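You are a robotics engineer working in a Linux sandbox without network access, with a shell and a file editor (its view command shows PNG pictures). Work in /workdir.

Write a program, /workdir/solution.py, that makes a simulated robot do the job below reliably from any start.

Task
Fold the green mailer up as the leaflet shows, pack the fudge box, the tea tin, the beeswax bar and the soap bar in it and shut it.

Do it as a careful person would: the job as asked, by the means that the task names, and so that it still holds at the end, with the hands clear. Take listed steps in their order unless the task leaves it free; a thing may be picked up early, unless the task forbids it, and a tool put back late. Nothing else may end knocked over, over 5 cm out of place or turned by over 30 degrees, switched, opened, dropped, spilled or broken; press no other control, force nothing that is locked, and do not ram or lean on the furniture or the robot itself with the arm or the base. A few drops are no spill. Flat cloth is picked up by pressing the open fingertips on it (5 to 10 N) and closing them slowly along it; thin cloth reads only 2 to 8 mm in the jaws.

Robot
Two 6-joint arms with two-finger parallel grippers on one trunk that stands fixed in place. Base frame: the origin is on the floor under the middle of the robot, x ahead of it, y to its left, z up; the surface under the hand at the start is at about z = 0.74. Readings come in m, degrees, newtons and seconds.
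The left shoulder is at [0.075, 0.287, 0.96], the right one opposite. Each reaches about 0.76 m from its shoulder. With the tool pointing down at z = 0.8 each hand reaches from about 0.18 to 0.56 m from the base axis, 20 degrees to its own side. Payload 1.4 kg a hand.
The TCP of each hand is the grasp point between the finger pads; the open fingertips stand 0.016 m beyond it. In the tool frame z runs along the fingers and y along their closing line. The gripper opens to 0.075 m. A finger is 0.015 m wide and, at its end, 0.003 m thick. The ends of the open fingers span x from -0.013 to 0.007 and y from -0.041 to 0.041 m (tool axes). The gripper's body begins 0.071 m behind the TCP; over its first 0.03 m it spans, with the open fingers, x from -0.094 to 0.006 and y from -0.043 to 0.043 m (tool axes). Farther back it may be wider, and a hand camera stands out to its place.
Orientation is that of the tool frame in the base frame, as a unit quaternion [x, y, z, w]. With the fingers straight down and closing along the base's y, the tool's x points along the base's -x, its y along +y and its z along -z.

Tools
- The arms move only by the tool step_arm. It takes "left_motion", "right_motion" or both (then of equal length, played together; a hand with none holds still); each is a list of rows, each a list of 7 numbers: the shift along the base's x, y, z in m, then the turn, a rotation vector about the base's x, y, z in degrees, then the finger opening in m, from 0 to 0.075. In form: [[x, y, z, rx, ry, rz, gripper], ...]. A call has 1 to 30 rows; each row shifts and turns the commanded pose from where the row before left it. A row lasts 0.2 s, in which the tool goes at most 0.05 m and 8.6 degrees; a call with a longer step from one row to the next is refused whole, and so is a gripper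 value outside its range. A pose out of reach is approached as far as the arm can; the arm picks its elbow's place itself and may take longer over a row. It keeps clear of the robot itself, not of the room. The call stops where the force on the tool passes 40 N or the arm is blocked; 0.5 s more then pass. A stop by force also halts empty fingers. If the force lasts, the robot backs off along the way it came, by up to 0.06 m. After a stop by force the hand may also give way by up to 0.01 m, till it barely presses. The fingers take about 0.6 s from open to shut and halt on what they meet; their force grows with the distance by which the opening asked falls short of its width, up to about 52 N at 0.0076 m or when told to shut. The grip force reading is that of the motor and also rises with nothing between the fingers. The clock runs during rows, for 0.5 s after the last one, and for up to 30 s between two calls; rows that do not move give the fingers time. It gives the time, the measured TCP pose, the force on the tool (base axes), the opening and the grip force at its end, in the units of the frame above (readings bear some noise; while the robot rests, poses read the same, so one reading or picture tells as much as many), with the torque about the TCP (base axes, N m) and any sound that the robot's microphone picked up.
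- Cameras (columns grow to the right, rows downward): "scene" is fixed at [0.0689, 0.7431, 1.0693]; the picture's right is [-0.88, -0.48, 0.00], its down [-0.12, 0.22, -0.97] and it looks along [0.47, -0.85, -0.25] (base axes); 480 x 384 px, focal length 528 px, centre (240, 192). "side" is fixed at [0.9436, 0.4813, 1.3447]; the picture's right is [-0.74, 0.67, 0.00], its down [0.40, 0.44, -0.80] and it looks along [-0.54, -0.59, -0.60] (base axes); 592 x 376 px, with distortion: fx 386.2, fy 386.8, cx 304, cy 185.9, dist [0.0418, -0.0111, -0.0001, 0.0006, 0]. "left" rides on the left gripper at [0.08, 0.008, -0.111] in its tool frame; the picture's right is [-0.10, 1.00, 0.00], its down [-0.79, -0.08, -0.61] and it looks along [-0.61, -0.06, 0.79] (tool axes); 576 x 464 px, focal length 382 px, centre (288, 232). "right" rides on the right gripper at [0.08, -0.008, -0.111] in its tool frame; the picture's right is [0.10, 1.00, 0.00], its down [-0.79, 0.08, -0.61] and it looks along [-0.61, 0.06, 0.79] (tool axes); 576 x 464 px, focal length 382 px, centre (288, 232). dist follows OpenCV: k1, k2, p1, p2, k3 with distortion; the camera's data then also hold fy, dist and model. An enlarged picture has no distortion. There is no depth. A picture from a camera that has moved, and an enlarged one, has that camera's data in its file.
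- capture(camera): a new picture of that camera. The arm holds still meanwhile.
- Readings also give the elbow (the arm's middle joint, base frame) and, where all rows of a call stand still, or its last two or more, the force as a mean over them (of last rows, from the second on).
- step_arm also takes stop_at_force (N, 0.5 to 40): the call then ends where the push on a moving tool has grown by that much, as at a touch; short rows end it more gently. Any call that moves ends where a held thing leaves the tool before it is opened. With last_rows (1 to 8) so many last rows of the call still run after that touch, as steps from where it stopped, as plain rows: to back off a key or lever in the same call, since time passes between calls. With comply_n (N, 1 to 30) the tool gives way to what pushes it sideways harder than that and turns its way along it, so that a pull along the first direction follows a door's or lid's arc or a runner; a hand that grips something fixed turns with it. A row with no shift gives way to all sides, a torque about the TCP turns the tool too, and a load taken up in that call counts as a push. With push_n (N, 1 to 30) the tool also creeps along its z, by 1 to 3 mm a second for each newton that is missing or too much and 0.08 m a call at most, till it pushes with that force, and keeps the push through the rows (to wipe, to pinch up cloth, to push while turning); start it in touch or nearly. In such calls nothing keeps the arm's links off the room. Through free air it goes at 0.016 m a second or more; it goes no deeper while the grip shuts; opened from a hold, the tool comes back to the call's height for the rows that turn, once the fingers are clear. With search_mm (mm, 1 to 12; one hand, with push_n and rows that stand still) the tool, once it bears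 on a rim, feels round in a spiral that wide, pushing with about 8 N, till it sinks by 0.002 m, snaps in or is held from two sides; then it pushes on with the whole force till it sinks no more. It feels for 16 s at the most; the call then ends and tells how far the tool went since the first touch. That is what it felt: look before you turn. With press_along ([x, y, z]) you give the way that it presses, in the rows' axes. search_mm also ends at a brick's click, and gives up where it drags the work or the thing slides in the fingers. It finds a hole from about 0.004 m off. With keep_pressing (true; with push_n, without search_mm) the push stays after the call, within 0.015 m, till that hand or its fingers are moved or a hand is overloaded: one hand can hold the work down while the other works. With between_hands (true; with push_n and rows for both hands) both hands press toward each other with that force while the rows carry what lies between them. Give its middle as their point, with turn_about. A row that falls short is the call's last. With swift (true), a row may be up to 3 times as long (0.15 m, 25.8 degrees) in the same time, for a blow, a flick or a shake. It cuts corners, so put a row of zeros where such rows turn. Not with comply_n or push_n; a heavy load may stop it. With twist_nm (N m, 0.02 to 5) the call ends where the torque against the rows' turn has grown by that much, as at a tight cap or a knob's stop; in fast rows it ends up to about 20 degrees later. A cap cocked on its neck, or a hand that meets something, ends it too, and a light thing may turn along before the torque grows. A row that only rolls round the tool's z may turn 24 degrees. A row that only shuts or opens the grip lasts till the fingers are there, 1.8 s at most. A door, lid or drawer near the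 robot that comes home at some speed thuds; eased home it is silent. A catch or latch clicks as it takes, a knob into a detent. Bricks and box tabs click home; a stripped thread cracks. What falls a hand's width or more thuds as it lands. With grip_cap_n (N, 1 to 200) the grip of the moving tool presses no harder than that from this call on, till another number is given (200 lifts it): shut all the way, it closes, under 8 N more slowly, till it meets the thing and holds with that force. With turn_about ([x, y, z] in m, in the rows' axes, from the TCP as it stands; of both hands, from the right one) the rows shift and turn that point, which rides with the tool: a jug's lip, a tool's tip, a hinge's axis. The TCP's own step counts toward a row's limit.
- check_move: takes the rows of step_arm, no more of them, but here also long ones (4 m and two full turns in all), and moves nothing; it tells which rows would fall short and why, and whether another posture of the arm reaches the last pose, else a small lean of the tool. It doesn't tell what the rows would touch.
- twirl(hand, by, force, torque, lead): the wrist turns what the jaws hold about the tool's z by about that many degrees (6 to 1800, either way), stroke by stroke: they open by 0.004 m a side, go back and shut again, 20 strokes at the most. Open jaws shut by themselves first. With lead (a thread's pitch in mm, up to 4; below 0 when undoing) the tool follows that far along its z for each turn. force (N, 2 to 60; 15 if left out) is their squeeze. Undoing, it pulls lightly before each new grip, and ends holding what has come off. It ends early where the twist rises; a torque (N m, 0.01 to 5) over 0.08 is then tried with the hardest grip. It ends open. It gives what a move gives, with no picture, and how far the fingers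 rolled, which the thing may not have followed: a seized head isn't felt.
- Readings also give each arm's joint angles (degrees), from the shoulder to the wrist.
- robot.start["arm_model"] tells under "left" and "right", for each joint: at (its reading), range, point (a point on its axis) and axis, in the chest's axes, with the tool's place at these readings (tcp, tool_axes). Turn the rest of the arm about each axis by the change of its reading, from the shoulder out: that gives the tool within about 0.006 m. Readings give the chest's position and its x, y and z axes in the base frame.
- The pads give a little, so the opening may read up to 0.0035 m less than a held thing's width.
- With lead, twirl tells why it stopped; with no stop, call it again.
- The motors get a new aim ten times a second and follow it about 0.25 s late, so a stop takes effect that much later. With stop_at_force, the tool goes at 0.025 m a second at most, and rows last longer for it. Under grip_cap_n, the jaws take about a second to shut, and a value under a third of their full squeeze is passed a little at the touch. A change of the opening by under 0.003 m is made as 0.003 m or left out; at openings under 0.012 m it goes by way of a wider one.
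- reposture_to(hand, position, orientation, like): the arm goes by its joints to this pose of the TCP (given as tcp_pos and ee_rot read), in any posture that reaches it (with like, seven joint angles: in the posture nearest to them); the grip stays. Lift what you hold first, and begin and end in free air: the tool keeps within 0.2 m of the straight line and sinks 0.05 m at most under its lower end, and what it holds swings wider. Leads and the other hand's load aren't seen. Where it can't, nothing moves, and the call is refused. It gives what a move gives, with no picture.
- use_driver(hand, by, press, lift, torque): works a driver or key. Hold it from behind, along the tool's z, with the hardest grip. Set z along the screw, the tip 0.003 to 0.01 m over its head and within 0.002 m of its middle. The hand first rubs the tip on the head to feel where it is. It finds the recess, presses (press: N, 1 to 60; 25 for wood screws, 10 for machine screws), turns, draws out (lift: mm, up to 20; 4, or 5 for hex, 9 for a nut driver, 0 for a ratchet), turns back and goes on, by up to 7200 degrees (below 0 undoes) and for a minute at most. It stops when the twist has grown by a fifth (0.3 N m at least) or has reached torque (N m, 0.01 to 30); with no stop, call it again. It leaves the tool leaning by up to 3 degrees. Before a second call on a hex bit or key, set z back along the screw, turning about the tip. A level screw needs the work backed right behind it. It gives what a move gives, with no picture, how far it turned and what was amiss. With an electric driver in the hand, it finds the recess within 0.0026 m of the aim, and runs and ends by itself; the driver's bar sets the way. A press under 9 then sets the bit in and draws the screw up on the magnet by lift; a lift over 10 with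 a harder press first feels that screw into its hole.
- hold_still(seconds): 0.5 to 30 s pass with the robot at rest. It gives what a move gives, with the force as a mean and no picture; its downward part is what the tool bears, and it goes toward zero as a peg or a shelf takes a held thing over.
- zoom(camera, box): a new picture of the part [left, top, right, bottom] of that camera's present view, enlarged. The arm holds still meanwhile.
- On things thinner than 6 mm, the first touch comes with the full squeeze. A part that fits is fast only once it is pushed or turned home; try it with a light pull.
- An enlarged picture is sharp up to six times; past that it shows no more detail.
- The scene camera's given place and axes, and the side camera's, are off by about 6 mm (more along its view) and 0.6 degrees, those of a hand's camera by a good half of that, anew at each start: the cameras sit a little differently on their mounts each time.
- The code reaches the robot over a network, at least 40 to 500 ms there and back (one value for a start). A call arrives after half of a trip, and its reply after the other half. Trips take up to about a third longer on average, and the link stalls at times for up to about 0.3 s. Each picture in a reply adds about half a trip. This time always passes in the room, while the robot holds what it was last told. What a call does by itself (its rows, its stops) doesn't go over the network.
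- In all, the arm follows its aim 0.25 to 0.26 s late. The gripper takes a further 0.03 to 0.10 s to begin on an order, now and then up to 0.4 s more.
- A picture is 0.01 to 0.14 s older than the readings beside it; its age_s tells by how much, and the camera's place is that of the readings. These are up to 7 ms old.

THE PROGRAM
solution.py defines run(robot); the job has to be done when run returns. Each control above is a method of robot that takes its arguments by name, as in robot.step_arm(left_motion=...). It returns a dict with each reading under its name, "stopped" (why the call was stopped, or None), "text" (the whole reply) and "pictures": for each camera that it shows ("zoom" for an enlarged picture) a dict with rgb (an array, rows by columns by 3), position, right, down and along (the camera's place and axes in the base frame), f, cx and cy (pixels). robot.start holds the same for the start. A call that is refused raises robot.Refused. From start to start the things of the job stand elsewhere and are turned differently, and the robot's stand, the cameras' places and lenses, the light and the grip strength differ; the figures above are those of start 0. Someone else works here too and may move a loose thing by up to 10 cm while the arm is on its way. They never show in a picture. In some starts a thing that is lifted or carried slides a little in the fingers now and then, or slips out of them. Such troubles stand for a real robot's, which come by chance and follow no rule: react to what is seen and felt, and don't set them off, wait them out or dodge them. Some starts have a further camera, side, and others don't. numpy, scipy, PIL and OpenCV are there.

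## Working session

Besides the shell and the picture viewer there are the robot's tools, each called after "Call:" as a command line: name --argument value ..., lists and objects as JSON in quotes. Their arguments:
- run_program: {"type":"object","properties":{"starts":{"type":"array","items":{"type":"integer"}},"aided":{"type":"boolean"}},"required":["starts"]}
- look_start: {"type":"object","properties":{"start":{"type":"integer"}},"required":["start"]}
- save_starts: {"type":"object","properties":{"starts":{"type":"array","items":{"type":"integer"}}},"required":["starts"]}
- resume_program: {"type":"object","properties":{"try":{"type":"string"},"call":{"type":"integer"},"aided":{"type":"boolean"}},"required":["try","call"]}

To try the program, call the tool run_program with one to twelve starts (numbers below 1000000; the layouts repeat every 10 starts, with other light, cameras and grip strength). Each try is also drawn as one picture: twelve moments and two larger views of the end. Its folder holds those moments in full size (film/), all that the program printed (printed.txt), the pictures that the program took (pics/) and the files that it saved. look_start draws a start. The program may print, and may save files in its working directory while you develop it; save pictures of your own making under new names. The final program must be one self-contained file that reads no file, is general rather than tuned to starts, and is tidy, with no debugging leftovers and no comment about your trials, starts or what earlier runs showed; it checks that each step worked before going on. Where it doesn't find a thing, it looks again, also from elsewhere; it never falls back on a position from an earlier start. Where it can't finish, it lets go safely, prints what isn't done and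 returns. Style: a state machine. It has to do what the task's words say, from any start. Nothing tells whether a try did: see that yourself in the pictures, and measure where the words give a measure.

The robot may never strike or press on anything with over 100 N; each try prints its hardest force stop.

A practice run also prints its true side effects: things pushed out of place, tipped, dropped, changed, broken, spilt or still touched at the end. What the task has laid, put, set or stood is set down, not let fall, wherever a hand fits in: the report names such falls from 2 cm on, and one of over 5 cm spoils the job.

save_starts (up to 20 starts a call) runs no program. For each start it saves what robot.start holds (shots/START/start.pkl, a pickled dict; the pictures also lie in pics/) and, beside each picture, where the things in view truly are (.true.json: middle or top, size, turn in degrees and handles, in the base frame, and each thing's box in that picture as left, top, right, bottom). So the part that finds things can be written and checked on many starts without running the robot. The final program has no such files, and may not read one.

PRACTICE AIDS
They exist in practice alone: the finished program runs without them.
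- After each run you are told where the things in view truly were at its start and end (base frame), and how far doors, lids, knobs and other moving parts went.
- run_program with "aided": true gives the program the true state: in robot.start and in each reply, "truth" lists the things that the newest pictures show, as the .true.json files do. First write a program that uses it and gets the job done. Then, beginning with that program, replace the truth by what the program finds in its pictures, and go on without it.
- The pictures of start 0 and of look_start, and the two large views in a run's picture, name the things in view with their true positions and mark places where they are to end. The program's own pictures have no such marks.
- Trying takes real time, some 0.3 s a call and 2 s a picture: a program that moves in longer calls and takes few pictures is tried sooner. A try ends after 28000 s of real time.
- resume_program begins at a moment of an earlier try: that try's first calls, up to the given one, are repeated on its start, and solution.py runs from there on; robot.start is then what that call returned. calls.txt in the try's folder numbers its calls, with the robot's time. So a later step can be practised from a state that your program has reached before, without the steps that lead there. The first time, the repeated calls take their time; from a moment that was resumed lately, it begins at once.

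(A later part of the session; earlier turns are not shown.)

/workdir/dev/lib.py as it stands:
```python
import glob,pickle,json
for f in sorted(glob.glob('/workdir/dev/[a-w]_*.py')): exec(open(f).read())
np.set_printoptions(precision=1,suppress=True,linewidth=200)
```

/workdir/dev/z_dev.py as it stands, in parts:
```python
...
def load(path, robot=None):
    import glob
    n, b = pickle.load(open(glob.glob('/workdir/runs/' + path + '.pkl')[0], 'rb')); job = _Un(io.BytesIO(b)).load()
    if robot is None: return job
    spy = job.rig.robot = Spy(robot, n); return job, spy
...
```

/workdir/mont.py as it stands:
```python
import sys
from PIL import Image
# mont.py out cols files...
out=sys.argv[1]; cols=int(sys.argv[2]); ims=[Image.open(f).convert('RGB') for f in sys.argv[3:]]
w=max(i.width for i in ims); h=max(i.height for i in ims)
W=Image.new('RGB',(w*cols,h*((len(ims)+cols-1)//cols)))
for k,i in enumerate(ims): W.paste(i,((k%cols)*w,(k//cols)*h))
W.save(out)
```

```bash
cd /workdir/dev; cat x_tmp.py z_dev.py e6.py e4.py zz_check.py
```

```text
class Job: pass
def park(arm): return Stop(Frame((0.3,arm.side*0.36,0.975),aim(0,5)),OPEN)
def snap(rig,M,name,cams=('scene','side'),pts=None):
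    pts=np.array([(x,y,z) for x in (-.2,.2) for y in (-.13,.15) for z in (0,.13)]) if pts is None else np.array(pts)
    for n in cams:
        v=rig.look(rig.arms[n]) if n in SIDE else rig.watch(n,M@pts)
        cv2.imwrite(f's_{name}_{n}.png',v.rgb[...,::-1])
def at(M,x,y,z,hd,lean=0,bank=0,grip=None,f=(0,0,0)):
    return Stop(M@Frame((x*MM,y*MM,z*MM),aim(90+hd,lean,bank)),grip,M.axes@vec(*f))
def one(stop,side,gap):
    """Use the finger on tool-y side `side` as the reference point."""
    return Stop(stop.frame@Frame((0,-side*gap/2,0)),gap,stop.force)
def fin(arm,M,side,gap): return ((M.inverse()@arm.tip)@vec(0,side*gap/2,0))*1000
def truthM(spy,off=(-0.0047,0.0034,-0.2)):
    m,A=true_mailer(spy); return Frame((m['centre'][0]+off[0],m['centre'][1]+off[1],TABLE),turn(Z,m['yaw']+off[2]))
def survey_frames(arm,mailer):
    s=arm.side; out=[]
    for hd,lean,bank,h,dx,dy in [(-45,-10,0,.18,0,0),(-90,0,15,.12,-.04,.08),(-125,10,-15,.08,0,-.04),(-70,25,-10,.1,.05,0),(-10,15,20,.08,-.04,-.06),(30,0,-15,.1,.02,.08),(0,-15,0,.07,-.05,.1),(-60,0,-25,.07,.06,.1)]:
        A=aim(s*hd,lean,s*bank); d=A@vec(-0.36,0,0.93); c=vec(*(mailer.frame.origin[:2]+[dx,s*dy]),TABLE)
        off=A@arm.mount.origin; eye=c+d*(h+off[2])/d[2]; f=Frame(eye-off,A)
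        for k in range(12):
            if arm.slack(f)>3 and f.origin[0]<0.56: out.append(f); break
            f=f.shifted(0.015*unit((vec(0.3,s*0.15,0)-f.origin)*[1,1,0]))
    return out
def tm(spy,job,old=None):
    """Mailer from truth, in the robot's own frame."""
    m,A=true_mailer(spy); o=job.off
    job.angles=getattr(job,'angles',{})|A
    return Mailer(Frame((m['centre'][0]+o[0],m['centre'][1]+o[1],TABLE),turn(Z,m['yaw']+o[2])),job.angles)
def resume(path,robot):
    job,spy=load(path,robot)
    if not hasattr(job,'off'):
        m,A=true_mailer(spy); f=job.mailer.frame; job.off=(f.origin[0]-m['centre'][0],f.origin[1]-m['centre'][1],f.yaw-m['yaw'])
    rig=job.rig
    def go(ways,v=0.06,tag='',**k):
        rig.move(ways,v,**k); m=tm(spy,job)
        T(spy,str(tag)+' '+' ; '.join(state(a,m.frame)+f" F {m.frame.axes.T@spy.last[a.name+'_ft_force']}" for a in ways)); return m
    return job,spy,rig,rig.left,rig.right,go
def lifter(m,name,s,r,th,b,hd,lean,gap,back=0,up=0,f=(0,0),down=0,off=0):
    base,F=m.flap(name,0),m.flap(name,th); A=base.axes@turn(X,-b); p=F@vec(s*MM,(r+back)*MM,-CARD/2)+up*MM*Z
    T_=A@aim(hd,lean); corner=T_[:,0]*0.006*np.sign(lean)
    return Stop(Frame(p-A[:,1]*gap/2-corner+off,T_),gap,F.axes@vec(0,-f[0],f[1])-down*Z)
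def pinch(m,name,s,r,th,hd,lean,grip=None,f=(0,0,0)):
    return Stop(m.flap(name,th)@Frame((s*MM,r*MM,0),turn(X,-90)@aim(hd,lean)),grip,f)
def probe(spy,arm,frames):
    rows=[]; last=arm.sent
    for f in frames:
        st=(f@TIP.inverse()).minus(last@TIP.inverse()); last=f; rows.append([*map(float,st[:3]),*map(float,np.degrees(st[3:])),arm.grip])
    return spy.robot.check_move(**{arm.name+'_motion':rows})


# ---------------------------------------------------------------- development aids
import pickle, os, time, traceback
np.set_printoptions(precision=1, suppress=True, linewidth=200)
LOG = open('log.txt', 'w')
def P(*a): print(*[np.round(x, 2) if isinstance(x, float) else x for x in a], file=LOG, flush=True)
class Spy:
    def __init__(s, robot, n=0): s.robot, s.n, s.start, s.Refused, s.truth, s.last = robot, n, robot.start, robot.Refused, robot.start.get('truth'), robot.start
    def __getattr__(s, name):
        def call(**k):
            r = getattr(s.robot, name)(**k); s.n += 1; s.last = r
            if 'truth' in r: s.truth = r['truth']
            extra = [l for l in r['text'].split('\n') if not l.startswith(('left_', 'right_', 'time_s', 'chest', 'truth')) and 'joints allow' not in l]
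            if extra and name not in ('zoom', 'capture'): P('   [%d]' % s.n, ' | '.join(extra)[:400])
            return r
        return call
def true_mailer(spy):
    T = {t['name']: t for t in spy.truth}; m = T['green mailer']
    A = {}
    for n, t in T.items():
        if 'now' in t: A[n[13:].replace('lid wing', 'wing').replace('wall top', 'top').replace(' wall', '').replace(' flap', '')] = t['now']
    return m, A
def T(spy, tag=''):
    if spy.truth:
        m, A = true_mailer(spy); P('[%d]' % spy.n, tag, m['centre'], m['yaw'], 'tilt', m['tilt'], {k: round(v) for k, v in A.items() if abs(v) > 0.7})
def overlay(view, mailer, name):
    im = view.rgb.copy(); im[view.hidden > 0] = im[view.hidden > 0] * 0.8 + 30
    for x, y in view.project(mailer.visible_edges(view.frame.origin)[0]):
        if abs(x) < 2000 and abs(y) < 2000: cv2.circle(im, (int(x), int(y)), 0, (255, 0, 255), -1)
    cv2.imwrite(name + '.png', im[..., ::-1])
def dump(job, spy, name):
    r = job.rig.robot; job.rig.robot = None
    pickle.dump((spy.n, flatten(job)), open(name + '.pkl', 'wb')); job.rig.robot = r
    P('checkpoint', name, 'call', spy.n)
import io
class _Pk(pickle.Pickler):
    def persistent_id(s, o):
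        if isinstance(o, type) and globals().get(o.__name__) is o and o.__module__ == Frame.__module__: return o.__name__
    def reducer_override(s, o):
        if type(o).__module__ == Frame.__module__ and globals().get(type(o).__name__) is type(o): return object.__new__, (type(o),), o.__dict__
        return NotImplemented
class _Un(pickle.Unpickler):
    def persistent_load(s, n): return globals()[n]
def flatten(o): b = io.BytesIO(); _Pk(b).dump(o); return b.getvalue()
def load(path, robot=None):
    import glob
    n, b = pickle.load(open(glob.glob('/workdir/runs/' + path + '.pkl')[0], 'rb')); job = _Un(io.BytesIO(b)).load()
    if robot is None: return job
    spy = job.rig.robot = Spy(robot, n); return job, spy
def state(arm, M=None):
    t, g = arm.tip, arm.goal
    if M is not None: t, g = M.inverse() @ t, M.inverse() @ g
    return f'{arm.name[0]} at {t.origin * 1000} miss {t.minus(g)[:3] * 1000} {np.degrees(t.minus(g)[3:])} gap {arm.gap * 1000:.1f}'
def run(robot):
    job,spy,rig,L,R,go=resume('020*/cal',robot); m=tm(spy,job); M=m.frame
    rig.move({L:[at(M,-45,0,80,0,0,-15,grip=0),at(M,-45,0,12,0,0,-15)]},0.2)
    rig.move({L:[at(M,-45,0,3,0,0,-15,f=(0,0,-3)),at(M,-45,0,3,0,0,-15,f=(0,0,-25))]})
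    first=True
    for lean,b,Fr,v in ((0,12,7,.03),(0,12,7,.1),(0,5,7,.06),(0,20,7,.06),(0,12,12,.06),(15,12,12,.1),(0,28,7,.06)):
        off=np.zeros(3); m=tm(spy,job).bent({'front':0})
        lf=lambda th,r=63.2,**k:lifter(m,'front',-90,r,th,b,0,lean,.05,off=off,**k)
        rig.move({R:([lf(0,back=6,up=70)] if first else [])+[lf(0,back=6,up=20),lf(0,back=6,up=8)]},0.15); first=False; rig.settle(R,within=.002)
        rig.move({R:[lf(0,back=6,down=2)]},0.03); off=(R.tip.origin-R.goal.origin)*Z
        rig.move({R:[lf(0,back=-6,down=2),lf(0,back=-6,f=(3,0),down=3)]},0.04); off=off+R.tip.origin-lf(0).frame.origin; P(lean,b,Fr,v,'off',off*1000)
        go({R:[lf(0,f=(Fr,0),down=5)]},0.04)
        a=go({R:[lf(4,f=(Fr,1)),lf(9,f=(Fr,2))]},v).angles['front']
        if a>3: go({R:[lf(0,f=(2,0),down=1),lf(0,back=6)]},0.05)
        else: rig.move({R:Stop(R.tip.shifted(.01*Z))})
def run(robot):
    spy=Spy(robot); job=Job(); rig=job.rig=Rig(spy)
    rig.move({a:park(a) for a in rig.arms.values()},0.2)
    for a in rig.arms.values(): rig.resume(a)
    pts=lambda m:m.frame@np.c_[PATTERN.edge,0*PATTERN.owner]
    def find():
        vs=[rig.watch('scene')]
        m,score=search_blank(vs); m,sh,_=fit(vs,m,(.02,.02,1e-6,1e-6,1e-6,.2),scales=COARSE); T(spy,f'seen {m.frame.origin*1000} {m.frame.yaw:.1f} {score:.2f} {sh[0]:.2f}'); return m
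    sv=job.survey=Survey(rig)
    def survey(m,part):
        sv.begin(m)
        for n in rig.fixed: sv.add(n,rig.watch(n,pts(m)))
        m=sv.solve()
        for arm in rig.arms.values():
            for f in survey_frames(arm,m)[part]:
                rig.move({arm:Stop(f)},0.2,rest=2); rig.settle(arm,within=0.002)
                v=rig.look(arm); f0=v.frame; ok=sv.add(arm.name,v); e=(v.frame@arm.true_mount(arm.error).inverse()).minus(f0@arm.true_mount(arm.error).inverse())
                P('    ',ok,'pred err',e[:3]*1000,np.degrees(e[3:])); m=sv.solve()
            rig.move({arm:park(arm)},0.2)
        P(m.frame.origin*1000,m.frame.yaw); T(spy); return m
    m=survey(find(),slice(0,4))
    sh=Shover(rig); tg=Frame((0.39,-0.0,TABLE),turn(Z,-90))
    for k in range(8):
        e=m.frame.minus(tg)
        if np.linalg.norm(e[:2])<0.015 and abs(e[5])<0.06: break
        p=sh.plan(m.frame,tg,[0.4+0.282j,0.587+0.245j,0.293-0.324j]); arm,f=sh.shove(m.frame,p); P('pred',sh.spot[p],f.origin*1000,f.yaw)
        rig.move({arm:park(arm)},0.2); m=find()
    job.mailer=survey(m,slice(4,8))
    dump(job,spy,'cal')
exec(open('/workdir/dev/lib.py').read()); exec(open('/workdir/dev/x_tmp.py').read())
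class Rb: pass
_r=Rb(); _r.start=pickle.load(open('/workdir/shots/0/start.pkl','rb')); rig=Rig(_r); L,R=rig.left,rig.right
def _box(lo,hi,d=.005):
    g=np.stack(np.meshgrid(*[np.linspace(a,b,max(2,int((b-a)/d)+1)) for a,b in zip(lo,hi)]),-1).reshape(-1,3)
    return g[(np.isclose(g,lo)|np.isclose(g,hi)).any(1)]
def _cyl(x,r,z0,z1): return np.array([(x+r*np.cos(a),r*np.sin(a),z) for a in np.linspace(0,6.28,28) for z in np.arange(z0,z1,.006)])
_parts={'rail':_box((-.096,-.05,-.106),(.008,.05,-.074)),'motor':_cyl(-.044,.028,-.16,-.106),'wrist':_cyl(-.044,.038,-.29,-.16),
 'stalk':_box((-.016,-.004,-.131),(.075,.004,-.123)),'cam':_box((.072,-.024,-.149),(.108,.024,-.113))}
_zs=np.r_[0:.02:.002,.02:.09:.004]
def fing(gap):
    back=np.interp(_zs,[0,.018,.046,.066,.088],[-.006,-.022,-.05,-.094,-.094]); th=np.interp(_zs,[0,.018,.046,.066,.088],[.0025,.006,.012,.022,.022])
    return np.array([(x,s*(gap/2+y),-z) for z,b,t in zip(_zs,back,th) for x in np.linspace(b,.006,int((.006-b)/.004)+2) for y in (0,t) for s in (1,-1)])
_g=np.stack(np.meshgrid(np.arange(-.25,.25,.002),np.arange(-.14,.32,.002)),-1).reshape(-1,2); _o=PATTERN.panel_at(_g)
_trees=[cKDTree(np.c_[_g[_o==k],np.full((_o==k).sum(),CARD/2)]) for k in range(len(PATTERN.names))]
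def cloud(stop,gap=None,skip=0.0):
    gap=stop.grip if stop.grip is not None else gap or 0; f=fing(gap); f=f[f[:,2]<=-skip]
    return {k:stop.frame@v for k,v in ({'finger':f}|_parts).items()}
def limbs(arm,stop):
    reach=stop.frame.origin-arm.points[0]
    q,_=arm.angles_for(stop.frame,np.radians([-arm.side*azimuth(reach),40,80,50,90,0])); pts=arm.chain(q)[1]
    return np.vstack([np.linspace(pts[1],pts[2],25),np.linspace(pts[2],pts[3],25)]),q
def check(arm,stop,m,other=None,skip=0.0,lim=15,tag='',quiet=False):
    c=cloud(stop,skip=skip); near=[]
    for k,F in enumerate(m.panels()):
        best=min((_trees[k].query(F.inverse()@v,distance_upper_bound=.05)[0].min()*1000-1.5,n) for n,v in c.items())
        if best[0]<lim: near.append((round(best[0]),PATTERN.names[k],best[1]))
    allp=np.vstack(list(c.values())); body=np.hypot(np.maximum(allp[:,0]-.162,0),np.maximum(allp[:,2]-.85,0)).min()*1000
    table=min(v[:,2].min() for n,v in c.items() if n!='finger')*1000-740; lm,q=limbs(arm,stop); sl=arm.slack(stop.frame); od=99
    if other is not None:
        oa=L if arm is R else R; oc=np.vstack(list(cloud(other).values())); ol=limbs(oa,other)[0]; t=cKDTree(oc)
        od=min(t.query(allp)[0].min(),t.query(lm)[0].min()-.035,cKDTree(ol).query(allp)[0].min()-.035,cKDTree(ol).query(lm)[0].min()-.07)*1000
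    if not quiet: print(f'{tag:10s} slack {sl:5.0f} body {body:4.0f} table {table:4.0f} other {od:4.0f} ',sorted(near))
    return sl,body,table,od,sorted(near)
M0=Frame((.39,0,TABLE),turn(Z,-90))
```

```bash
cd /workdir/dev; cat d_vision.py f_calib.py g_place.py lib.py
```

```text
# ---------------------------------------------------------------- seeing

def camera_frame(picture):
    return Frame(picture["position"], orthonormal(np.c_[picture["right"], picture["down"], picture["along"]]))


class View:
    """A picture, the camera's place, and how well that place is known (m, radians)."""

    def __init__(self, picture, frame, spread):
        self.rgb, self.f, self.centre = picture["rgb"], picture["f"], vec(picture["cx"], picture["cy"])
        self.frame, self.spread = frame, np.repeat(spread, 3)
        self.hidden = np.zeros(self.rgb.shape[:2], np.uint8)
        colours = self.rgb.astype(np.float32)
        self.green = cv2.GaussianBlur(colours[..., 1] - np.maximum(colours[..., 0], colours[..., 2]), (0, 0), 0.7)

    def project(self, points):
        local = self.frame.inverse() @ points
        return local[..., :2] / np.maximum(local[..., 2:], 0.005) * self.f + self.centre

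    def on_plane(self, pixels, height):
        rays = np.c_[(np.atleast_2d(pixels) - self.centre) / self.f, np.ones(len(np.atleast_2d(pixels)))] @ self.frame.axes.T
        return self.frame.origin + rays * (height - self.frame.origin[2]) / np.minimum(rays[:, 2:], -1e-3)

    def sample(self, image, points):
        """The image's values at a grid of points in the room, and where they are in sight."""
        x, y = np.float32(np.moveaxis(self.project(points) - 0.5, -1, 0))
        seen = cv2.remap(1 - self.hidden, x, y, cv2.INTER_NEAREST) > 0
        return cv2.remap(image, x, y, cv2.INTER_LINEAR), seen

    def hide(self, hulls, margin):
        mask = np.zeros_like(self.hidden)
        for hull in hulls:
            if ((self.frame.inverse() @ hull)[:, 2] > 0.005).any():
                cv2.fillConvexPoly(mask, cv2.convexHull(np.int32(np.clip(self.project(hull), -9999, 9999))), 1)
        self.hidden |= cv2.dilate(mask, cv2.getStructuringElement(cv2.MORPH_ELLIPSE, (2 * margin + 1,) * 2))

    def green_edges(self):
        """Points where green ends, with the directions that lead out of it."""
        box = np.ones((7, 7), np.uint8)
        high, low = cv2.dilate(self.green, box), cv2.erode(self.green, box)
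        excess = self.green - (high + np.minimum(low, 0)) / 2
        inside = np.uint8((excess > 0) & (high > 12) & (self.green > 3))
        rim = inside > cv2.erode(inside, cv2.getStructuringElement(cv2.MORPH_CROSS, (3, 3)))
        rim &= (low < 0.3 * high) & (self.hidden == 0)
        y, x = np.nonzero(rim[3:-3, 3:-3])
        y, x = y + 3, x + 3
        slope = np.c_[cv2.Sobel(self.green, cv2.CV_32F, 1, 0)[y, x], cv2.Sobel(self.green, cv2.CV_32F, 0, 1)[y, x]] / 8
        steep = np.linalg.norm(slope, axis=1) + 1e-6
        out = -slope / steep[:, None]
        return np.c_[x, y] + 0.5 + out * np.clip(excess[y, x] / steep, -1, 1.2)[:, None], out


COARSE = (30, 20, 12, 8, 5, 3, 2, 1.5, 1, 1, 1)
FINE = COARSE[3:]


def edge_terms(view, edges, mailer, scale):
    """Match a view's green edges with the mailer's: weights, misses and their slopes by each unknown."""
    pixels, normals = edges
    points, outward, tangent, owner = mailer.visible_edges(view.frame.origin)
    spots = view.project(points)
    along = view.project(points + 1e-4 * tangent) - spots
    length = np.linalg.norm(along, axis=1, keepdims=True) + 1e-12
    across = along[:, ::-1] * [-1, 1] / length
    across *= np.sign(((view.project(points + 1e-4 * outward) - spots) * across).sum(1))[:, None]
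    stress = 2 * max(scale, 5)
    k = cKDTree(np.c_[spots, across * stress]).query(np.c_[pixels, normals * stress])[1]
    points, across, offset = points[k], across[k], pixels - spots[k]
    miss = (offset * across).sum(1)
    aside = np.maximum(np.abs((offset * along[k] / length[k]).sum(1)) - length[k, 0] * PATTERN.SPACING / 2e-4, 0)
    weight = ((normals * across).sum(1) > 0.7) / (1 + (miss ** 2 + aside ** 2) / (1.5 * scale) ** 2) ** 2
    local = view.frame.inverse() @ points
    depth = np.maximum(local[:, 2:], 0.005)
    slope = np.c_[across / depth, -(across * local[:, :2]).sum(1, keepdims=True) / depth ** 2] @ view.frame.axes.T * view.f
    creases = [np.cross(f.axes @ axis, points - f @ crease)
               for f, axis, crease in zip(mailer.panels(), PATTERN.axis, PATTERN.crease)]
    by_angles = np.einsum("kni,ni->nk", np.array(creases), slope) * PATTERN.moves_with[owner[k]]
    by_mailer = np.c_[slope, np.cross(points - mailer.frame.origin, slope), by_angles]
    return weight, miss, by_mailer, -np.c_[slope, np.cross(points - view.frame.origin, slope)]


def fit(views, mailer, place=(1e-6,) * 6, creases=None, scales=FINE):
    """Adjust the mailer and the views' cameras, each within its spread, till the edges agree.

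    Returns the mailer, the share of edges explained in each view, and the information matrix.
    """
    first, frames, names = mailer, [v.frame for v in views], PATTERN.names
    own = 6 + len(names)
    spread = np.r_[place, np.radians([(creases or {}).get(n, 1e-4) for n in names]), *[v.spread for v in views]]
    edges = [v.green_edges() for v in views]
    for scale in scales:
        information, shares = np.zeros((len(spread),) * 2), []
        pull = -np.r_[mailer.frame.minus(first.frame), np.radians([mailer.angles[n] - first.angles[n] for n in names]),
                      *[v.frame.minus(f) for v, f in zip(views, frames)]] / spread ** 2
        for i, view in enumerate(views):
            weight, miss, by_mailer, by_camera = edge_terms(view, edges[i], mailer, scale)
            shares.append(weight.sum() / max(len(weight), 100))
            columns = np.r_[:own, own + 6 * i:own + 6 * i + 6]
            slopes = np.c_[by_mailer, by_camera]
            weighted = slopes.T * weight / (8 * scale ** 2)
            information[np.ix_(columns, columns)] += weighted @ slopes
            pull[columns] += weighted @ miss
        step = spread * np.linalg.solve(information * spread * spread[:, None] + np.eye(len(spread)), pull * spread)
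        mailer = Mailer(mailer.frame.nudged(step[:6]),
                        {n: mailer.angles[n] + d for n, d in zip(names, np.degrees(step[6:own]))})
        for view, nudge in zip(views, step[own:].reshape(-1, 6)):
            view.frame = view.frame.nudged(nudge)
    return mailer, shares, information


def table_grid(cell):
    """Points of the table's plane in front of the robot; rows run along y."""
    x, y = np.meshgrid(np.arange(-0.1, 1.0, cell), np.arange(-0.75, 0.75, cell))
    return np.stack([x, y, np.full_like(x, TABLE + CARD)], -1)


def search_blank(views):
    """The flat blank's rough place, and the share of it that the views bear out."""
    cell = 0.005
    grid = table_grid(cell)
    votes, counts = np.zeros(grid.shape[:2], np.float32), 1e-6
    for view in views:
        colours = view.rgb.astype(np.float32)
        wood = colours[..., 0] - colours[..., 2] > 0.15 * colours[..., 0] + 8
        vote, seen = view.sample(np.where(view.green > 10, 1, np.where(wood, -1, 0)).astype(np.float32), grid)
        votes, counts = votes + vote * seen, counts + np.abs(vote) * seen
    votes = np.float32(votes / np.maximum(counts, 1))
    offsets = np.stack(np.meshgrid(*[np.arange(-70, 71) * cell] * 2), -1)
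    best = (-np.inf, None)
    for yaw in range(-180, 180, 3):
        shape = np.float32(PATTERN.panel_at(offsets @ turn(Z, yaw)[:2, :2]) >= 0)
        _, score, _, (column, row) = cv2.minMaxLoc(cv2.filter2D(votes, -1, shape / shape.sum(), borderType=cv2.BORDER_CONSTANT))
        if score > best[0]:
            best = (score, Frame((*grid[row, column, :2], TABLE), turn(Z, yaw)))
    return Mailer(best[1]), best[0]


def fingertip_marks(gap):
    return np.array([(0.0055, side * (gap / 2 + 0.0012), 0) for side in (1, -1)])


def find_fingertips(view, expected):
    """The pixels of the two fingertips' ends, or None where they do not stand out."""
    light, found = view.rgb.max(2).astype(np.float32), []
    for x, y in np.int32(expected):
        patch = cv2.resize(light[y - 32:y + 40, x - 32:x + 32], None, fx=4, fy=4, interpolation=cv2.INTER_LINEAR)
        dark, bright = np.percentile(patch, 4), np.percentile(patch, 55)
        solid = cv2.morphologyEx(np.uint8(patch < (dark + bright) / 2), cv2.MORPH_OPEN, np.ones((9, 9), np.uint8))
        _, labels, stats, _ = cv2.connectedComponentsWithStats(solid)
        if bright < dark + 50 or len(stats) < 2:
            return None
        rows, columns = np.nonzero(labels == 1 + np.argmax(stats[1:, cv2.CC_STAT_AREA]))
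        end = columns[rows < rows.min() + 12]
        if rows.min() < 4 or np.ptp(end) > 56:
            return None
        found.append((x - 32 + (end.mean() + 0.5) / 4, y - 32 + rows.min() / 4))
    return np.array(found)


# ---------------------------------------------------------------- learning the arms' errors

class Survey:
    """Views of the flat blank, from which the errors of the arms and the fixed cameras are found."""
    SCATTER = np.r_[[0.0004] * 3, [0.0015] * 3]
    FIXED_SPREAD = np.r_[[0.007] * 3, np.radians([0.6] * 3)]

    def __init__(self, rig):
        self.rig, self.places, self.sights = rig, [], []
        self.tips = {name: [] for name in SIDE}

    def begin(self, mailer):
        """The blank lies in a new place from here on."""
        self.places.append(mailer.frame)

    def add(self, name, view, scales=COARSE):
        """Find a view's camera from the blank in it; tells whether that worked."""
        if name in SIDE:
            arm = self.rig.arms[name]
            tips = find_fingertips(view, view.project(arm.tip @ fingertip_marks(view.gap)))
            if tips is not None:
                self.tips[name].append((view.gap, (tips - view.centre) / view.f))
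        view.spread = np.repeat([0.02, 0.06], 3)
        _, (share,), information = fit([view], Mailer(self.places[-1]), scales=scales)
        if share < (0.5 if name in SIDE else 0.25):
            return False
        covariance = np.linalg.inv(information[-6:, -6:] + np.eye(6)) + np.diag(self.SCATTER ** 2)
        root = np.linalg.cholesky(np.linalg.inv(covariance)).T
        posture = (view.q, view.lag, self.rig.arms[name].gravity(view.q)) if name in SIDE else None
        self.sights.append((name, len(self.places) - 1, self.places[-1].inverse() @ view.frame, root, posture))
        return True

    def count(self, name):
        return sum(sight[0] == name for sight in self.sights)

    def misses(self, name, error, places):
        """How far one camera's sights are from what the error terms predict, in spreads."""
        arm, rows = self.rig.arms.get(name), []
        if arm:
            mount = arm.true_mount(error)
            rows.append(error / ERROR_SPREAD)
            if self.tips[name]:
                gap, seen = (np.median(values, 0) for values in zip(*self.tips[name]))
                local = mount.inverse() @ fingertip_marks(gap)
                rows.append((local[:, :2] / local[:, 2:] - seen).ravel() / 0.0015)
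        else:
            frame = camera_frame(self.rig.fixed[name]).nudged(error)
            rows.append(error / self.FIXED_SPREAD)
        for camera, place, relative, root, posture in self.sights:
            if camera == name:
                if arm:
                    frame = arm.true_tip(posture[0], posture[1], error, posture[2]) @ mount
                miss = root @ frame.minus(places[place] @ relative)
                rows.append(miss / (1 + miss @ miss / 40) ** 0.25)
        return np.concatenate(rows)

    def solve(self):
        """Find all errors and the blank's places together; returns the blank's last place."""
        rig = self.rig
        for _ in range(4):
            errors = {name: arm.error for name, arm in rig.arms.items()} | rig.corrections
            shared = 3 * len(self.places)
            size = shared + sum(map(len, errors.values()))
            normal, pull, at = np.diag([1 / 0.1 ** 2] * shared + [0.0] * (size - shared)), np.zeros(size), shared
            spans = {}
            for name, error in errors.items():
                def misses(step, name=name, error=error):
                    return self.misses(name, error + step[shared:], self.moved(step[:shared]))
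                now = misses(np.zeros(shared + len(error)))
                slopes = np.array([misses(step) - now for step in np.eye(shared + len(error)) * 1e-6]) / 1e-6
                spans[name] = np.r_[at:at + len(error)]
                columns, at = np.r_[:shared, spans[name]], at + len(error)
                normal[np.ix_(columns, columns)] += slopes @ slopes.T
                pull[columns] -= slopes @ now
            step = np.linalg.solve(normal, pull)
            self.places = self.moved(step[:shared])
            for name, error in errors.items():
                error += step[spans[name]]
            if np.abs(step).max() < 3e-4:
                break
        return Mailer(self.places[-1])

    def moved(self, steps):
        return [place.nudged(vec(x, y, 0, 0, 0, a)) for place, (x, y, a) in zip(self.places, steps.reshape(-1, 3))]


# ---------------------------------------------------------------- shoving the blank into place
# Points of the table's plane are complex numbers here, and so are turns.

CENTROID, GYRATION = 0.0666j, 0.18
# Places on the blank's right half where a finger can push (mm), and the way each edge faces (degrees).
PUSH_SPOTS = [(35, -129.5, -90), (85, -129.5, -90), (135, -125, -87), (166.5, -98, 0), (210, -62.5, -87), (238.5, 0, 0),
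              (210, 62.5, 87), (166.5, 98, 0), (143, 174, -29), (150.3, 210, 0), (130, 241.2, 70.5), (92, 283, 0),
              (15, 315.8, 90), (55, 315.8, 90)]


def flat(point):
    return point[..., 0] + 1j * point[..., 1]


def upright(point, height):
    return vec(point.real, point.imag, height)


class Shover:
    """Plans pushes on the flat blank's edges. Each push turns the blank about a fixed centre."""

    def __init__(self, rig):
        self.rig = rig
        rows = []
        for x, y, facing in PUSH_SPOTS + [(-x, y, 180 - facing) for x, y, facing in PUSH_SPOTS]:
            spot, inward = (x + 1j * y) * MM, -np.exp(1j * np.radians(facing))
            for slant in (-12, 0, 12):
                force = inward * np.exp(1j * np.radians(slant))
                rate = ((spot - CENTROID).conjugate() * force).imag / GYRATION ** 2 + 1e-6
                pivot = CENTROID + 1j * force / rate
                for length in (0.014, 0.02, 0.03, 0.045, 0.07, 0.1, 0.14):
                    rows.append((spot, inward, pivot, np.sign(rate) * length / abs(spot - pivot)))
        self.spot, self.inward, self.pivot, angle = np.array(rows).T
        self.angle = angle.real
        self.hull = flat(cv2.convexHull(np.float32(PATTERN.edge))[:, 0])

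    def after(self, place, facing, share, pushes=slice(None)):
        """Where the blank lies, and how it is turned, after a share of the pushes."""
        spin = np.exp(1j * self.angle[pushes] * share)
        return place + facing * self.pivot[pushes] * (1 - spin), facing * spin

    def plan(self, frame, target, obstacles):
        """The first of the few pushes that bring the blank nearest to the target."""
        place, facing = np.array([flat(frame.origin)]), np.array([flat(frame.axes[:, 0])])
        extent = (place + facing * self.hull).real
        near, far = min(extent.min() - 0.003, 0.16), max(extent.max() + 0.003, target.origin[0] + 0.335)
        shoulders = np.array([flat(arm.points[0]) for arm in self.rig.arms.values()])
        first, best = None, (np.inf, None)
        for depth in range(5):
            allowed = np.abs(self.angle) < 0.7
            for share in (0, 0.5, 1):
                places, facings = self.after(place[:, None], facing[:, None], share)
                finger = places + facings * self.spot
                reach = np.abs(finger[..., None] - shoulders).min(-1)
                extent = (places[..., None] + facings[..., None] * self.hull).real
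                allowed = allowed & (finger.real > target.origin[0] - 0.04) & (reach < 0.53) & (extent.min(-1) > near)
                allowed &= (extent.max(-1) < far) & (places.real > min(target.origin[0] - 0.02, frame.origin[0] - 0.003))
            cost = (np.abs(places - flat(target.origin)) + 0.25 * np.abs(np.angle(facings / flat(target.axes[:, 0]))))
            for obstacle in obstacles:
                local = (obstacle - places) / facings
                cost += 0.1 * np.clip(1 - PATTERN.distance(np.stack([local.real, local.imag], -1)) / 0.06, 0, 1)
            cost = np.where(allowed, cost, np.inf).ravel()
            order = np.argsort(cost)[:min(3000, allowed.sum())]
            cells = np.c_[places.real.ravel()[order] / 0.012, places.imag.ravel()[order] / 0.012, np.angle(facings.ravel()[order]) / 0.08]
            order = order[np.sort(np.unique(cells.round(), axis=0, return_index=True)[1])[:60]]
            if not len(order):
                break
            first = order if first is None else first[order // len(self.angle)]
            place, facing = places.ravel()[order], facings.ravel()[order]
            best = min(best, (cost[order[0]] + 0.008 * depth, first[0]))
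        if best[1] is None:
            raise Trouble("no edge of the blank can be reached")
        return best[1]

    def shove(self, frame, push):
        """Carry out a push; returns the arm and where the blank should now lie."""
        rig, poses = self.rig, [self.after(flat(frame.origin), flat(frame.axes[:, 0]), share, push) for share in np.linspace(0, 1, 5)]
        place, facing = poses[2]
        middle = upright(place + facing * self.spot[push], TABLE)
        arm = min(rig.arms.values(), key=lambda arm: np.linalg.norm(arm.points[0] - middle))
        along = 1j * self.inward[push]
        along *= np.sign((facing * along / flat(middle - arm.points[0])).real)

        def finger(pose, back, height):
            point = upright(pose[0] + pose[1] * (self.spot[push] - back * self.inward[push]), TABLE + height)
            return arm.outreach(Frame(point, aim(np.angle(pose[1] * along, deg=True))))

        rig.move({arm: [Stop(finger(poses[0], 0.014, 0.08), SHUT), Stop(finger(poses[0], 0.014, 0.012))]}, 0.2)
        rig.settle(arm, within=0.002)
        rig.move({arm: [Stop(finger(poses[0], 0.014, 0), force=-2 * Z)]
                  + [Stop(finger(pose, -0.001, 0), force=-2 * Z) for pose in poses]
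                  + [Stop(finger(poses[-1], -0.001, 0), force=-2 * Z), Stop(finger(poses[-1], 0.012, 0.01))]}, 0.06, rest=0)
        rig.move({arm: Stop(finger(poses[-1], 0.012, 0.08))}, 0.2, rest=0)
        return arm, Frame(upright(poses[-1][0], TABLE), turn(Z, np.angle(poses[-1][1], deg=True)))
import glob,pickle,json
for f in sorted(glob.glob('/workdir/dev/[a-w]_*.py')): exec(open(f).read())
np.set_printoptions(precision=1,suppress=True,linewidth=200)
```

View /workdir/start0/pics/000_side.png

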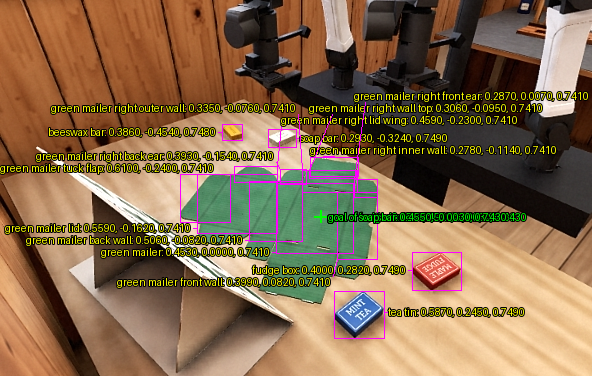

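```bash
cd /workdir; ls; ls runs; ls runs/024_start0; cat runs/024_start0/log.txt; nproc; free -g; python3 -c "import mujoco" ; pip list 2>/dev/null | head -50
```

```text
dev
mont.py
pics
runs
shots
solution.py
start0
002_start5
003_start5
004_start0
005_start4
006_start4
007_start4
008_start4
009_start4
010_start4
011_start0
012_start0
013_start0
014_start0
015_start0
016_start0
017_start0
018_start0
019_start0
020_start0
021_start0
022_start0
023_start0
024_start0
calls.txt
film
film.png
log.txt
printed.txt
solution.py
0 12 7 0.03 off [ 1.2 -1.6  2.9]
[113]  r at [  92.4 -103.8    8. ] miss [ 0.7  0.3 -0.2] [-0.1  0.   0.1] gap 50.4 F [-1.5 -2.9  0.4] [0.383, -0.028, 0.741] -91.0 tilt 0 {}
[114]  r at [ 73.5 -69.   34.6] miss [-18.2  35.6  16.6] [ 8.2  2.7 -0.6] gap 50.0 F [-0.2  0.8 -2.2] [0.384, -0.028, 0.741] -91.0 tilt 0 {'front': 1}
0 12 7 0.1 off [1.9 0.5 3. ]
[120]  r at [  90.3 -103.2    7.7] miss [ 0.7  0.2 -0.5] [-0.4 -0.3  0.2] gap 50.4 F [-0.5 -3.2  2.9] [0.384, -0.028, 0.741] -91.0 tilt 0 {'front': 1}
[121]  r at [ 72.4 -73.3  31.2] miss [-15.4  32.1  13.1] [ 7.4  2.8 -0.4] gap 50.0 F [-0.1 -0.6 -2.9] [0.385, -0.028, 0.741] -90.0 tilt 0 {}
0 5 7 0.06 off [ 2.  -0.9  2.2]
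[127]  r at [  91.4 -102.4    4.1] miss [ 0.5  0.5 -0.2] [0.1 0.2 0.1] gap 50.4 F [-2.1 -2.2  2.9] [0.385, -0.028, 0.741] -90.0 tilt 0 {}
[128]  r at [ 71.9 -63.8  30.8] miss [-18.3  42.1  16.5] [ 9.4  2.5 -0.1] gap 50.0 F [-1.6 -0.8 -0.6] [0.387, -0.027, 0.741] -89.0 tilt 0 {'front': 1}
0 20 7 0.06 off [-4.9 -2.6  2.4]
[133]  r at [  91.5 -106.    12.5] miss [-1.2  5.2  1.5] [ 0.6  0.3 -0.1] gap 50.4 F [-1.5 -2.1  1.5] [0.387, -0.027, 0.741] -89.0 tilt 0 {'front': 1}
[134]  r at [  91.7 -104.5   22.3] miss [-0.9  6.2  1.4] [ 1.2  0.  -0.1] gap 50.4 F [ 0.3 -3.8 -5.6] [0.387, -0.027, 0.741] -89.0 tilt 0 {'front': 10}
[135]  r at [  94.4 -116.4   12.2] miss [1.8 0.9 1.3] [ 0.1 -0.5 -0.1] gap 50.0 F [-1.9  2.2 -1.3] [0.387, -0.027, 0.741] -89.0 tilt 0 {}
0 12 12 0.06 off [-0.6 -1.9  2.1]
[142]  r at [  91.5 -103.7    9.4] miss [ 2.6 10.5  2.1] [ 1.8 -0.7 -0.1] gap 50.6 F [-0.4 -5.4  1.3] [0.392, -0.026, 0.741] -87.0 tilt 0 {'front': 1}
[143]  r at [ 63.3 -53.6  42.2] miss [-24.4  65.7  25. ] [13.8  3.7 -1.1] gap 50.0 F [-3.2  0.7 -2.7] [0.396, -0.025, 0.741] -86.0 tilt 0 {}
15 12 12 0.1 off [-6.3 -3.6  1.9]
[148]  r at [  86.1 -102.7   12.2] miss [ 2.2 17.6  3.6] [ 3.8 -0.8 -1. ] gap 50.6 F [-1.4 -5.6 -3.2] [0.401, -0.024, 0.741] -84.0 tilt 0 {}
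[149]  r at [ 58.  -37.8  66.3] miss [-24.6  85.6  47.8] [18.5  4.2 -2.4] gap 50.0 F [0.  0.4 1.1] [0.403, -0.023, 0.741] -83.0 tilt 0 {'front': 1}
0 28 7 0.06 off [-5.6 -2.4  3.3]
[155]  r at [  88.3 -107.8   16.1] miss [-3.5  5.7  1.1] [0.9 0.9 0.1] gap 50.2 F [-0.2 -0.9 -0.5] [0.403, -0.023, 0.741] -83.0 tilt 0 {}
[156]  r at [ 75.9 -81.   46.7] miss [-15.9  32.   21.8] [ 8.   2.5 -0.9] gap 50.0 F [-0.4 -0.5 -3.4] [0.403, -0.023, 0.741] -83.0 tilt 0 {}
2
               total        used        free      shared  buff/cache   available
Mem:               3           0           3           0           0           3
Swap:              0           0           0
```

```bash
cd /workdir; ls pics | head -80; ls runs/002_start5 runs/002_start5/pics runs/003_start5 | head -60; python3 -c "
import json
d=json.load(open('shots/0/pics/000_side.true.json'))
for t in d if isinstance(d,list) else d['things']: print(t)
" | cut -c1-420
```

```text
runs/002_start5:
calls.txt
film
film.png
pics
printed.txt
solution.py

runs/002_start5/pics:
000_left.json
000_left.png
000_right.json
000_right.png
000_scene.json
000_scene.png
000_side.json
000_side.png
001_zoom.json
001_zoom.png

runs/003_start5:
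calls.txt
film
film.png
pics
printed.txt
solution.py
z_blank.png
z_blank1.png
z_blank2.png
z_leaf.png
z_leaf1.png
z_leaf2.png
z_leaf3.png
z_leaf4.png
{'name': 'green mailer', 'centre': [0.453, 0.0, 0.741], 'size': [0.216, 0.133, 0.003], 'yaw': -147.0, 'tilt': 0, 'foot_top_z': [0.74, 0.743], 'box': [276, 183, 353, 253]}
{'name': 'fudge box', 'centre': [0.4, 0.282, 0.749], 'size': [0.078, 0.052, 0.018], 'yaw': -10.0, 'tilt': 0, 'foot_top_z': [0.74, 0.758], 'box': [412, 252, 461, 290]}
{'name': 'green mailer inside', 'top': [0.455, -0.003, 0.743], 'size': [0.172, 0.106], 'yaw': -147.0}
{'name': 'tea tin', 'centre': [0.587, 0.245, 0.749], 'size': [0.074, 0.05, 0.018], 'yaw': 179.0, 'tilt': 0, 'foot_top_z': [0.74, 0.758], 'box': [334, 291, 384, 338]}
{'name': 'beeswax bar', 'centre': [0.386, -0.454, 0.748], 'size': [0.07, 0.036, 0.017], 'yaw': -100.0, 'tilt': 0, 'foot_top_z': [0.74, 0.757], 'box': [222, 124, 242, 140]}
{'name': 'soap bar', 'centre': [0.293, -0.324, 0.749], 'size': [0.072, 0.046, 0.018], 'yaw': 179.0, 'tilt': 0, 'foot_top_z': [0.74, 0.758], 'box': [268, 129, 296, 147]}
{'name': 'green mailer right back ear', 'centre': [0.393, -0.154, 0.741], 'handles': [[0.37, -0.165, 0.741]], 'moves': 'turns', 'axis': [-0.55, 0.84, 0.0], 'pivot': [0.419, -0.14, 0.741], 'now': 0.0, 'shut_open': [90.0, 0.0], 'box': [280, 169, 306, 184]}
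{'name': 'green mailer right lid wing', 'centre': [0.459, -0.23, 0.741], 'handles': [[0.448, -0.254, 0.741]], 'moves': 'turns', 'axis': [-0.55, 0.84, 0.0], 'pivot': [0.477, -0.214, 0.741], 'now': 0.0, 'shut_open': [90.0, 0.0], 'box': [234, 166, 277, 182]}
{'name': 'green mailer right inner wall', 'centre': [0.278, -0.114, 0.741], 'handles': [[0.258, -0.127, 0.741]], 'moves': 'turns', 'axis': [-0.55, 0.84, 0.0], 'pivot': [0.304, -0.097, 0.741], 'now': 0.0, 'shut_open': [90.0, 0.0], 'box': [310, 157, 358, 176]}
{'name': 'green mailer right wall top', 'centre': [0.306, -0.095, 0.741], 'moves': 'turns', 'axis': [-0.55, 0.84, 0.0], 'pivot': [0.309, -0.094, 0.741], 'now': 0.0, 'shut_open': [90.0, 0.0], 'box': [309, 170, 356, 178]}
{'name': 'green mailer right front ear', 'centre': [0.287, 0.007, 0.741], 'handles': [[0.268, -0.009, 0.741]], 'moves': 'turns', 'axis': [-0.55, 0.84, 0.0], 'pivot': [0.311, 0.025, 0.741], 'now': -0.0, 'shut_open': [90.0, 0.0], 'box': [354, 179, 377, 197]}
{'name': 'green mailer right outer wall', 'centre': [0.335, -0.076, 0.741], 'moves': 'turns', 'axis': [-0.55, 0.84, 0.0], 'pivot': [0.362, -0.059, 0.741], 'now': 0.0, 'shut_open': [90.0, 0.0], 'box': [302, 170, 357, 192]}
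{'name': 'green mailer front wall', 'centre': [0.399, 0.082, 0.741], 'moves': 'turns', 'axis': [0.84, 0.55, 0.0], 'pivot': [0.416, 0.056, 0.741], 'now': 0.0, 'shut_open': [90.0, 0.0], 'box': [337, 192, 377, 259]}
{'name': 'green mailer back wall', 'centre': [0.506, -0.082, 0.741], 'moves': 'turns', 'axis': [-0.84, -0.55, 0.0], 'pivot': [0.489, -0.055, 0.741], 'now': -0.0, 'shut_open': [90.0, 0.0], 'box': [249, 181, 302, 241]}
{'name': 'green mailer lid', 'centre': [0.559, -0.162, 0.741], 'moves': 'turns', 'axis': [-0.84, -0.55, 0.0], 'pivot': [0.524, -0.108, 0.741], 'now': 0.0, 'shut_open': [90.0, 0.0], 'box': [197, 174, 277, 233]}
{'name': 'green mailer tuck flap', 'centre': [0.61, -0.24, 0.741], 'handles': [[0.621, -0.256, 0.741]], 'moves': 'turns', 'axis': [-0.84, -0.55, 0.0], 'pivot': [0.595, -0.216, 0.741], 'now': -0.0, 'shut_open': [90.0, 0.0], 'box': [180, 174, 230, 222]}
```

```bash
cd /workdir; python3 mont.py /tmp/leaf.png 2 runs/003_start5/z_leaf1.png runs/003_start5/z_leaf2.png runs/003_start5/z_leaf3.png runs/003_start5/z_leaf4.png
```

```text
(no output)
```

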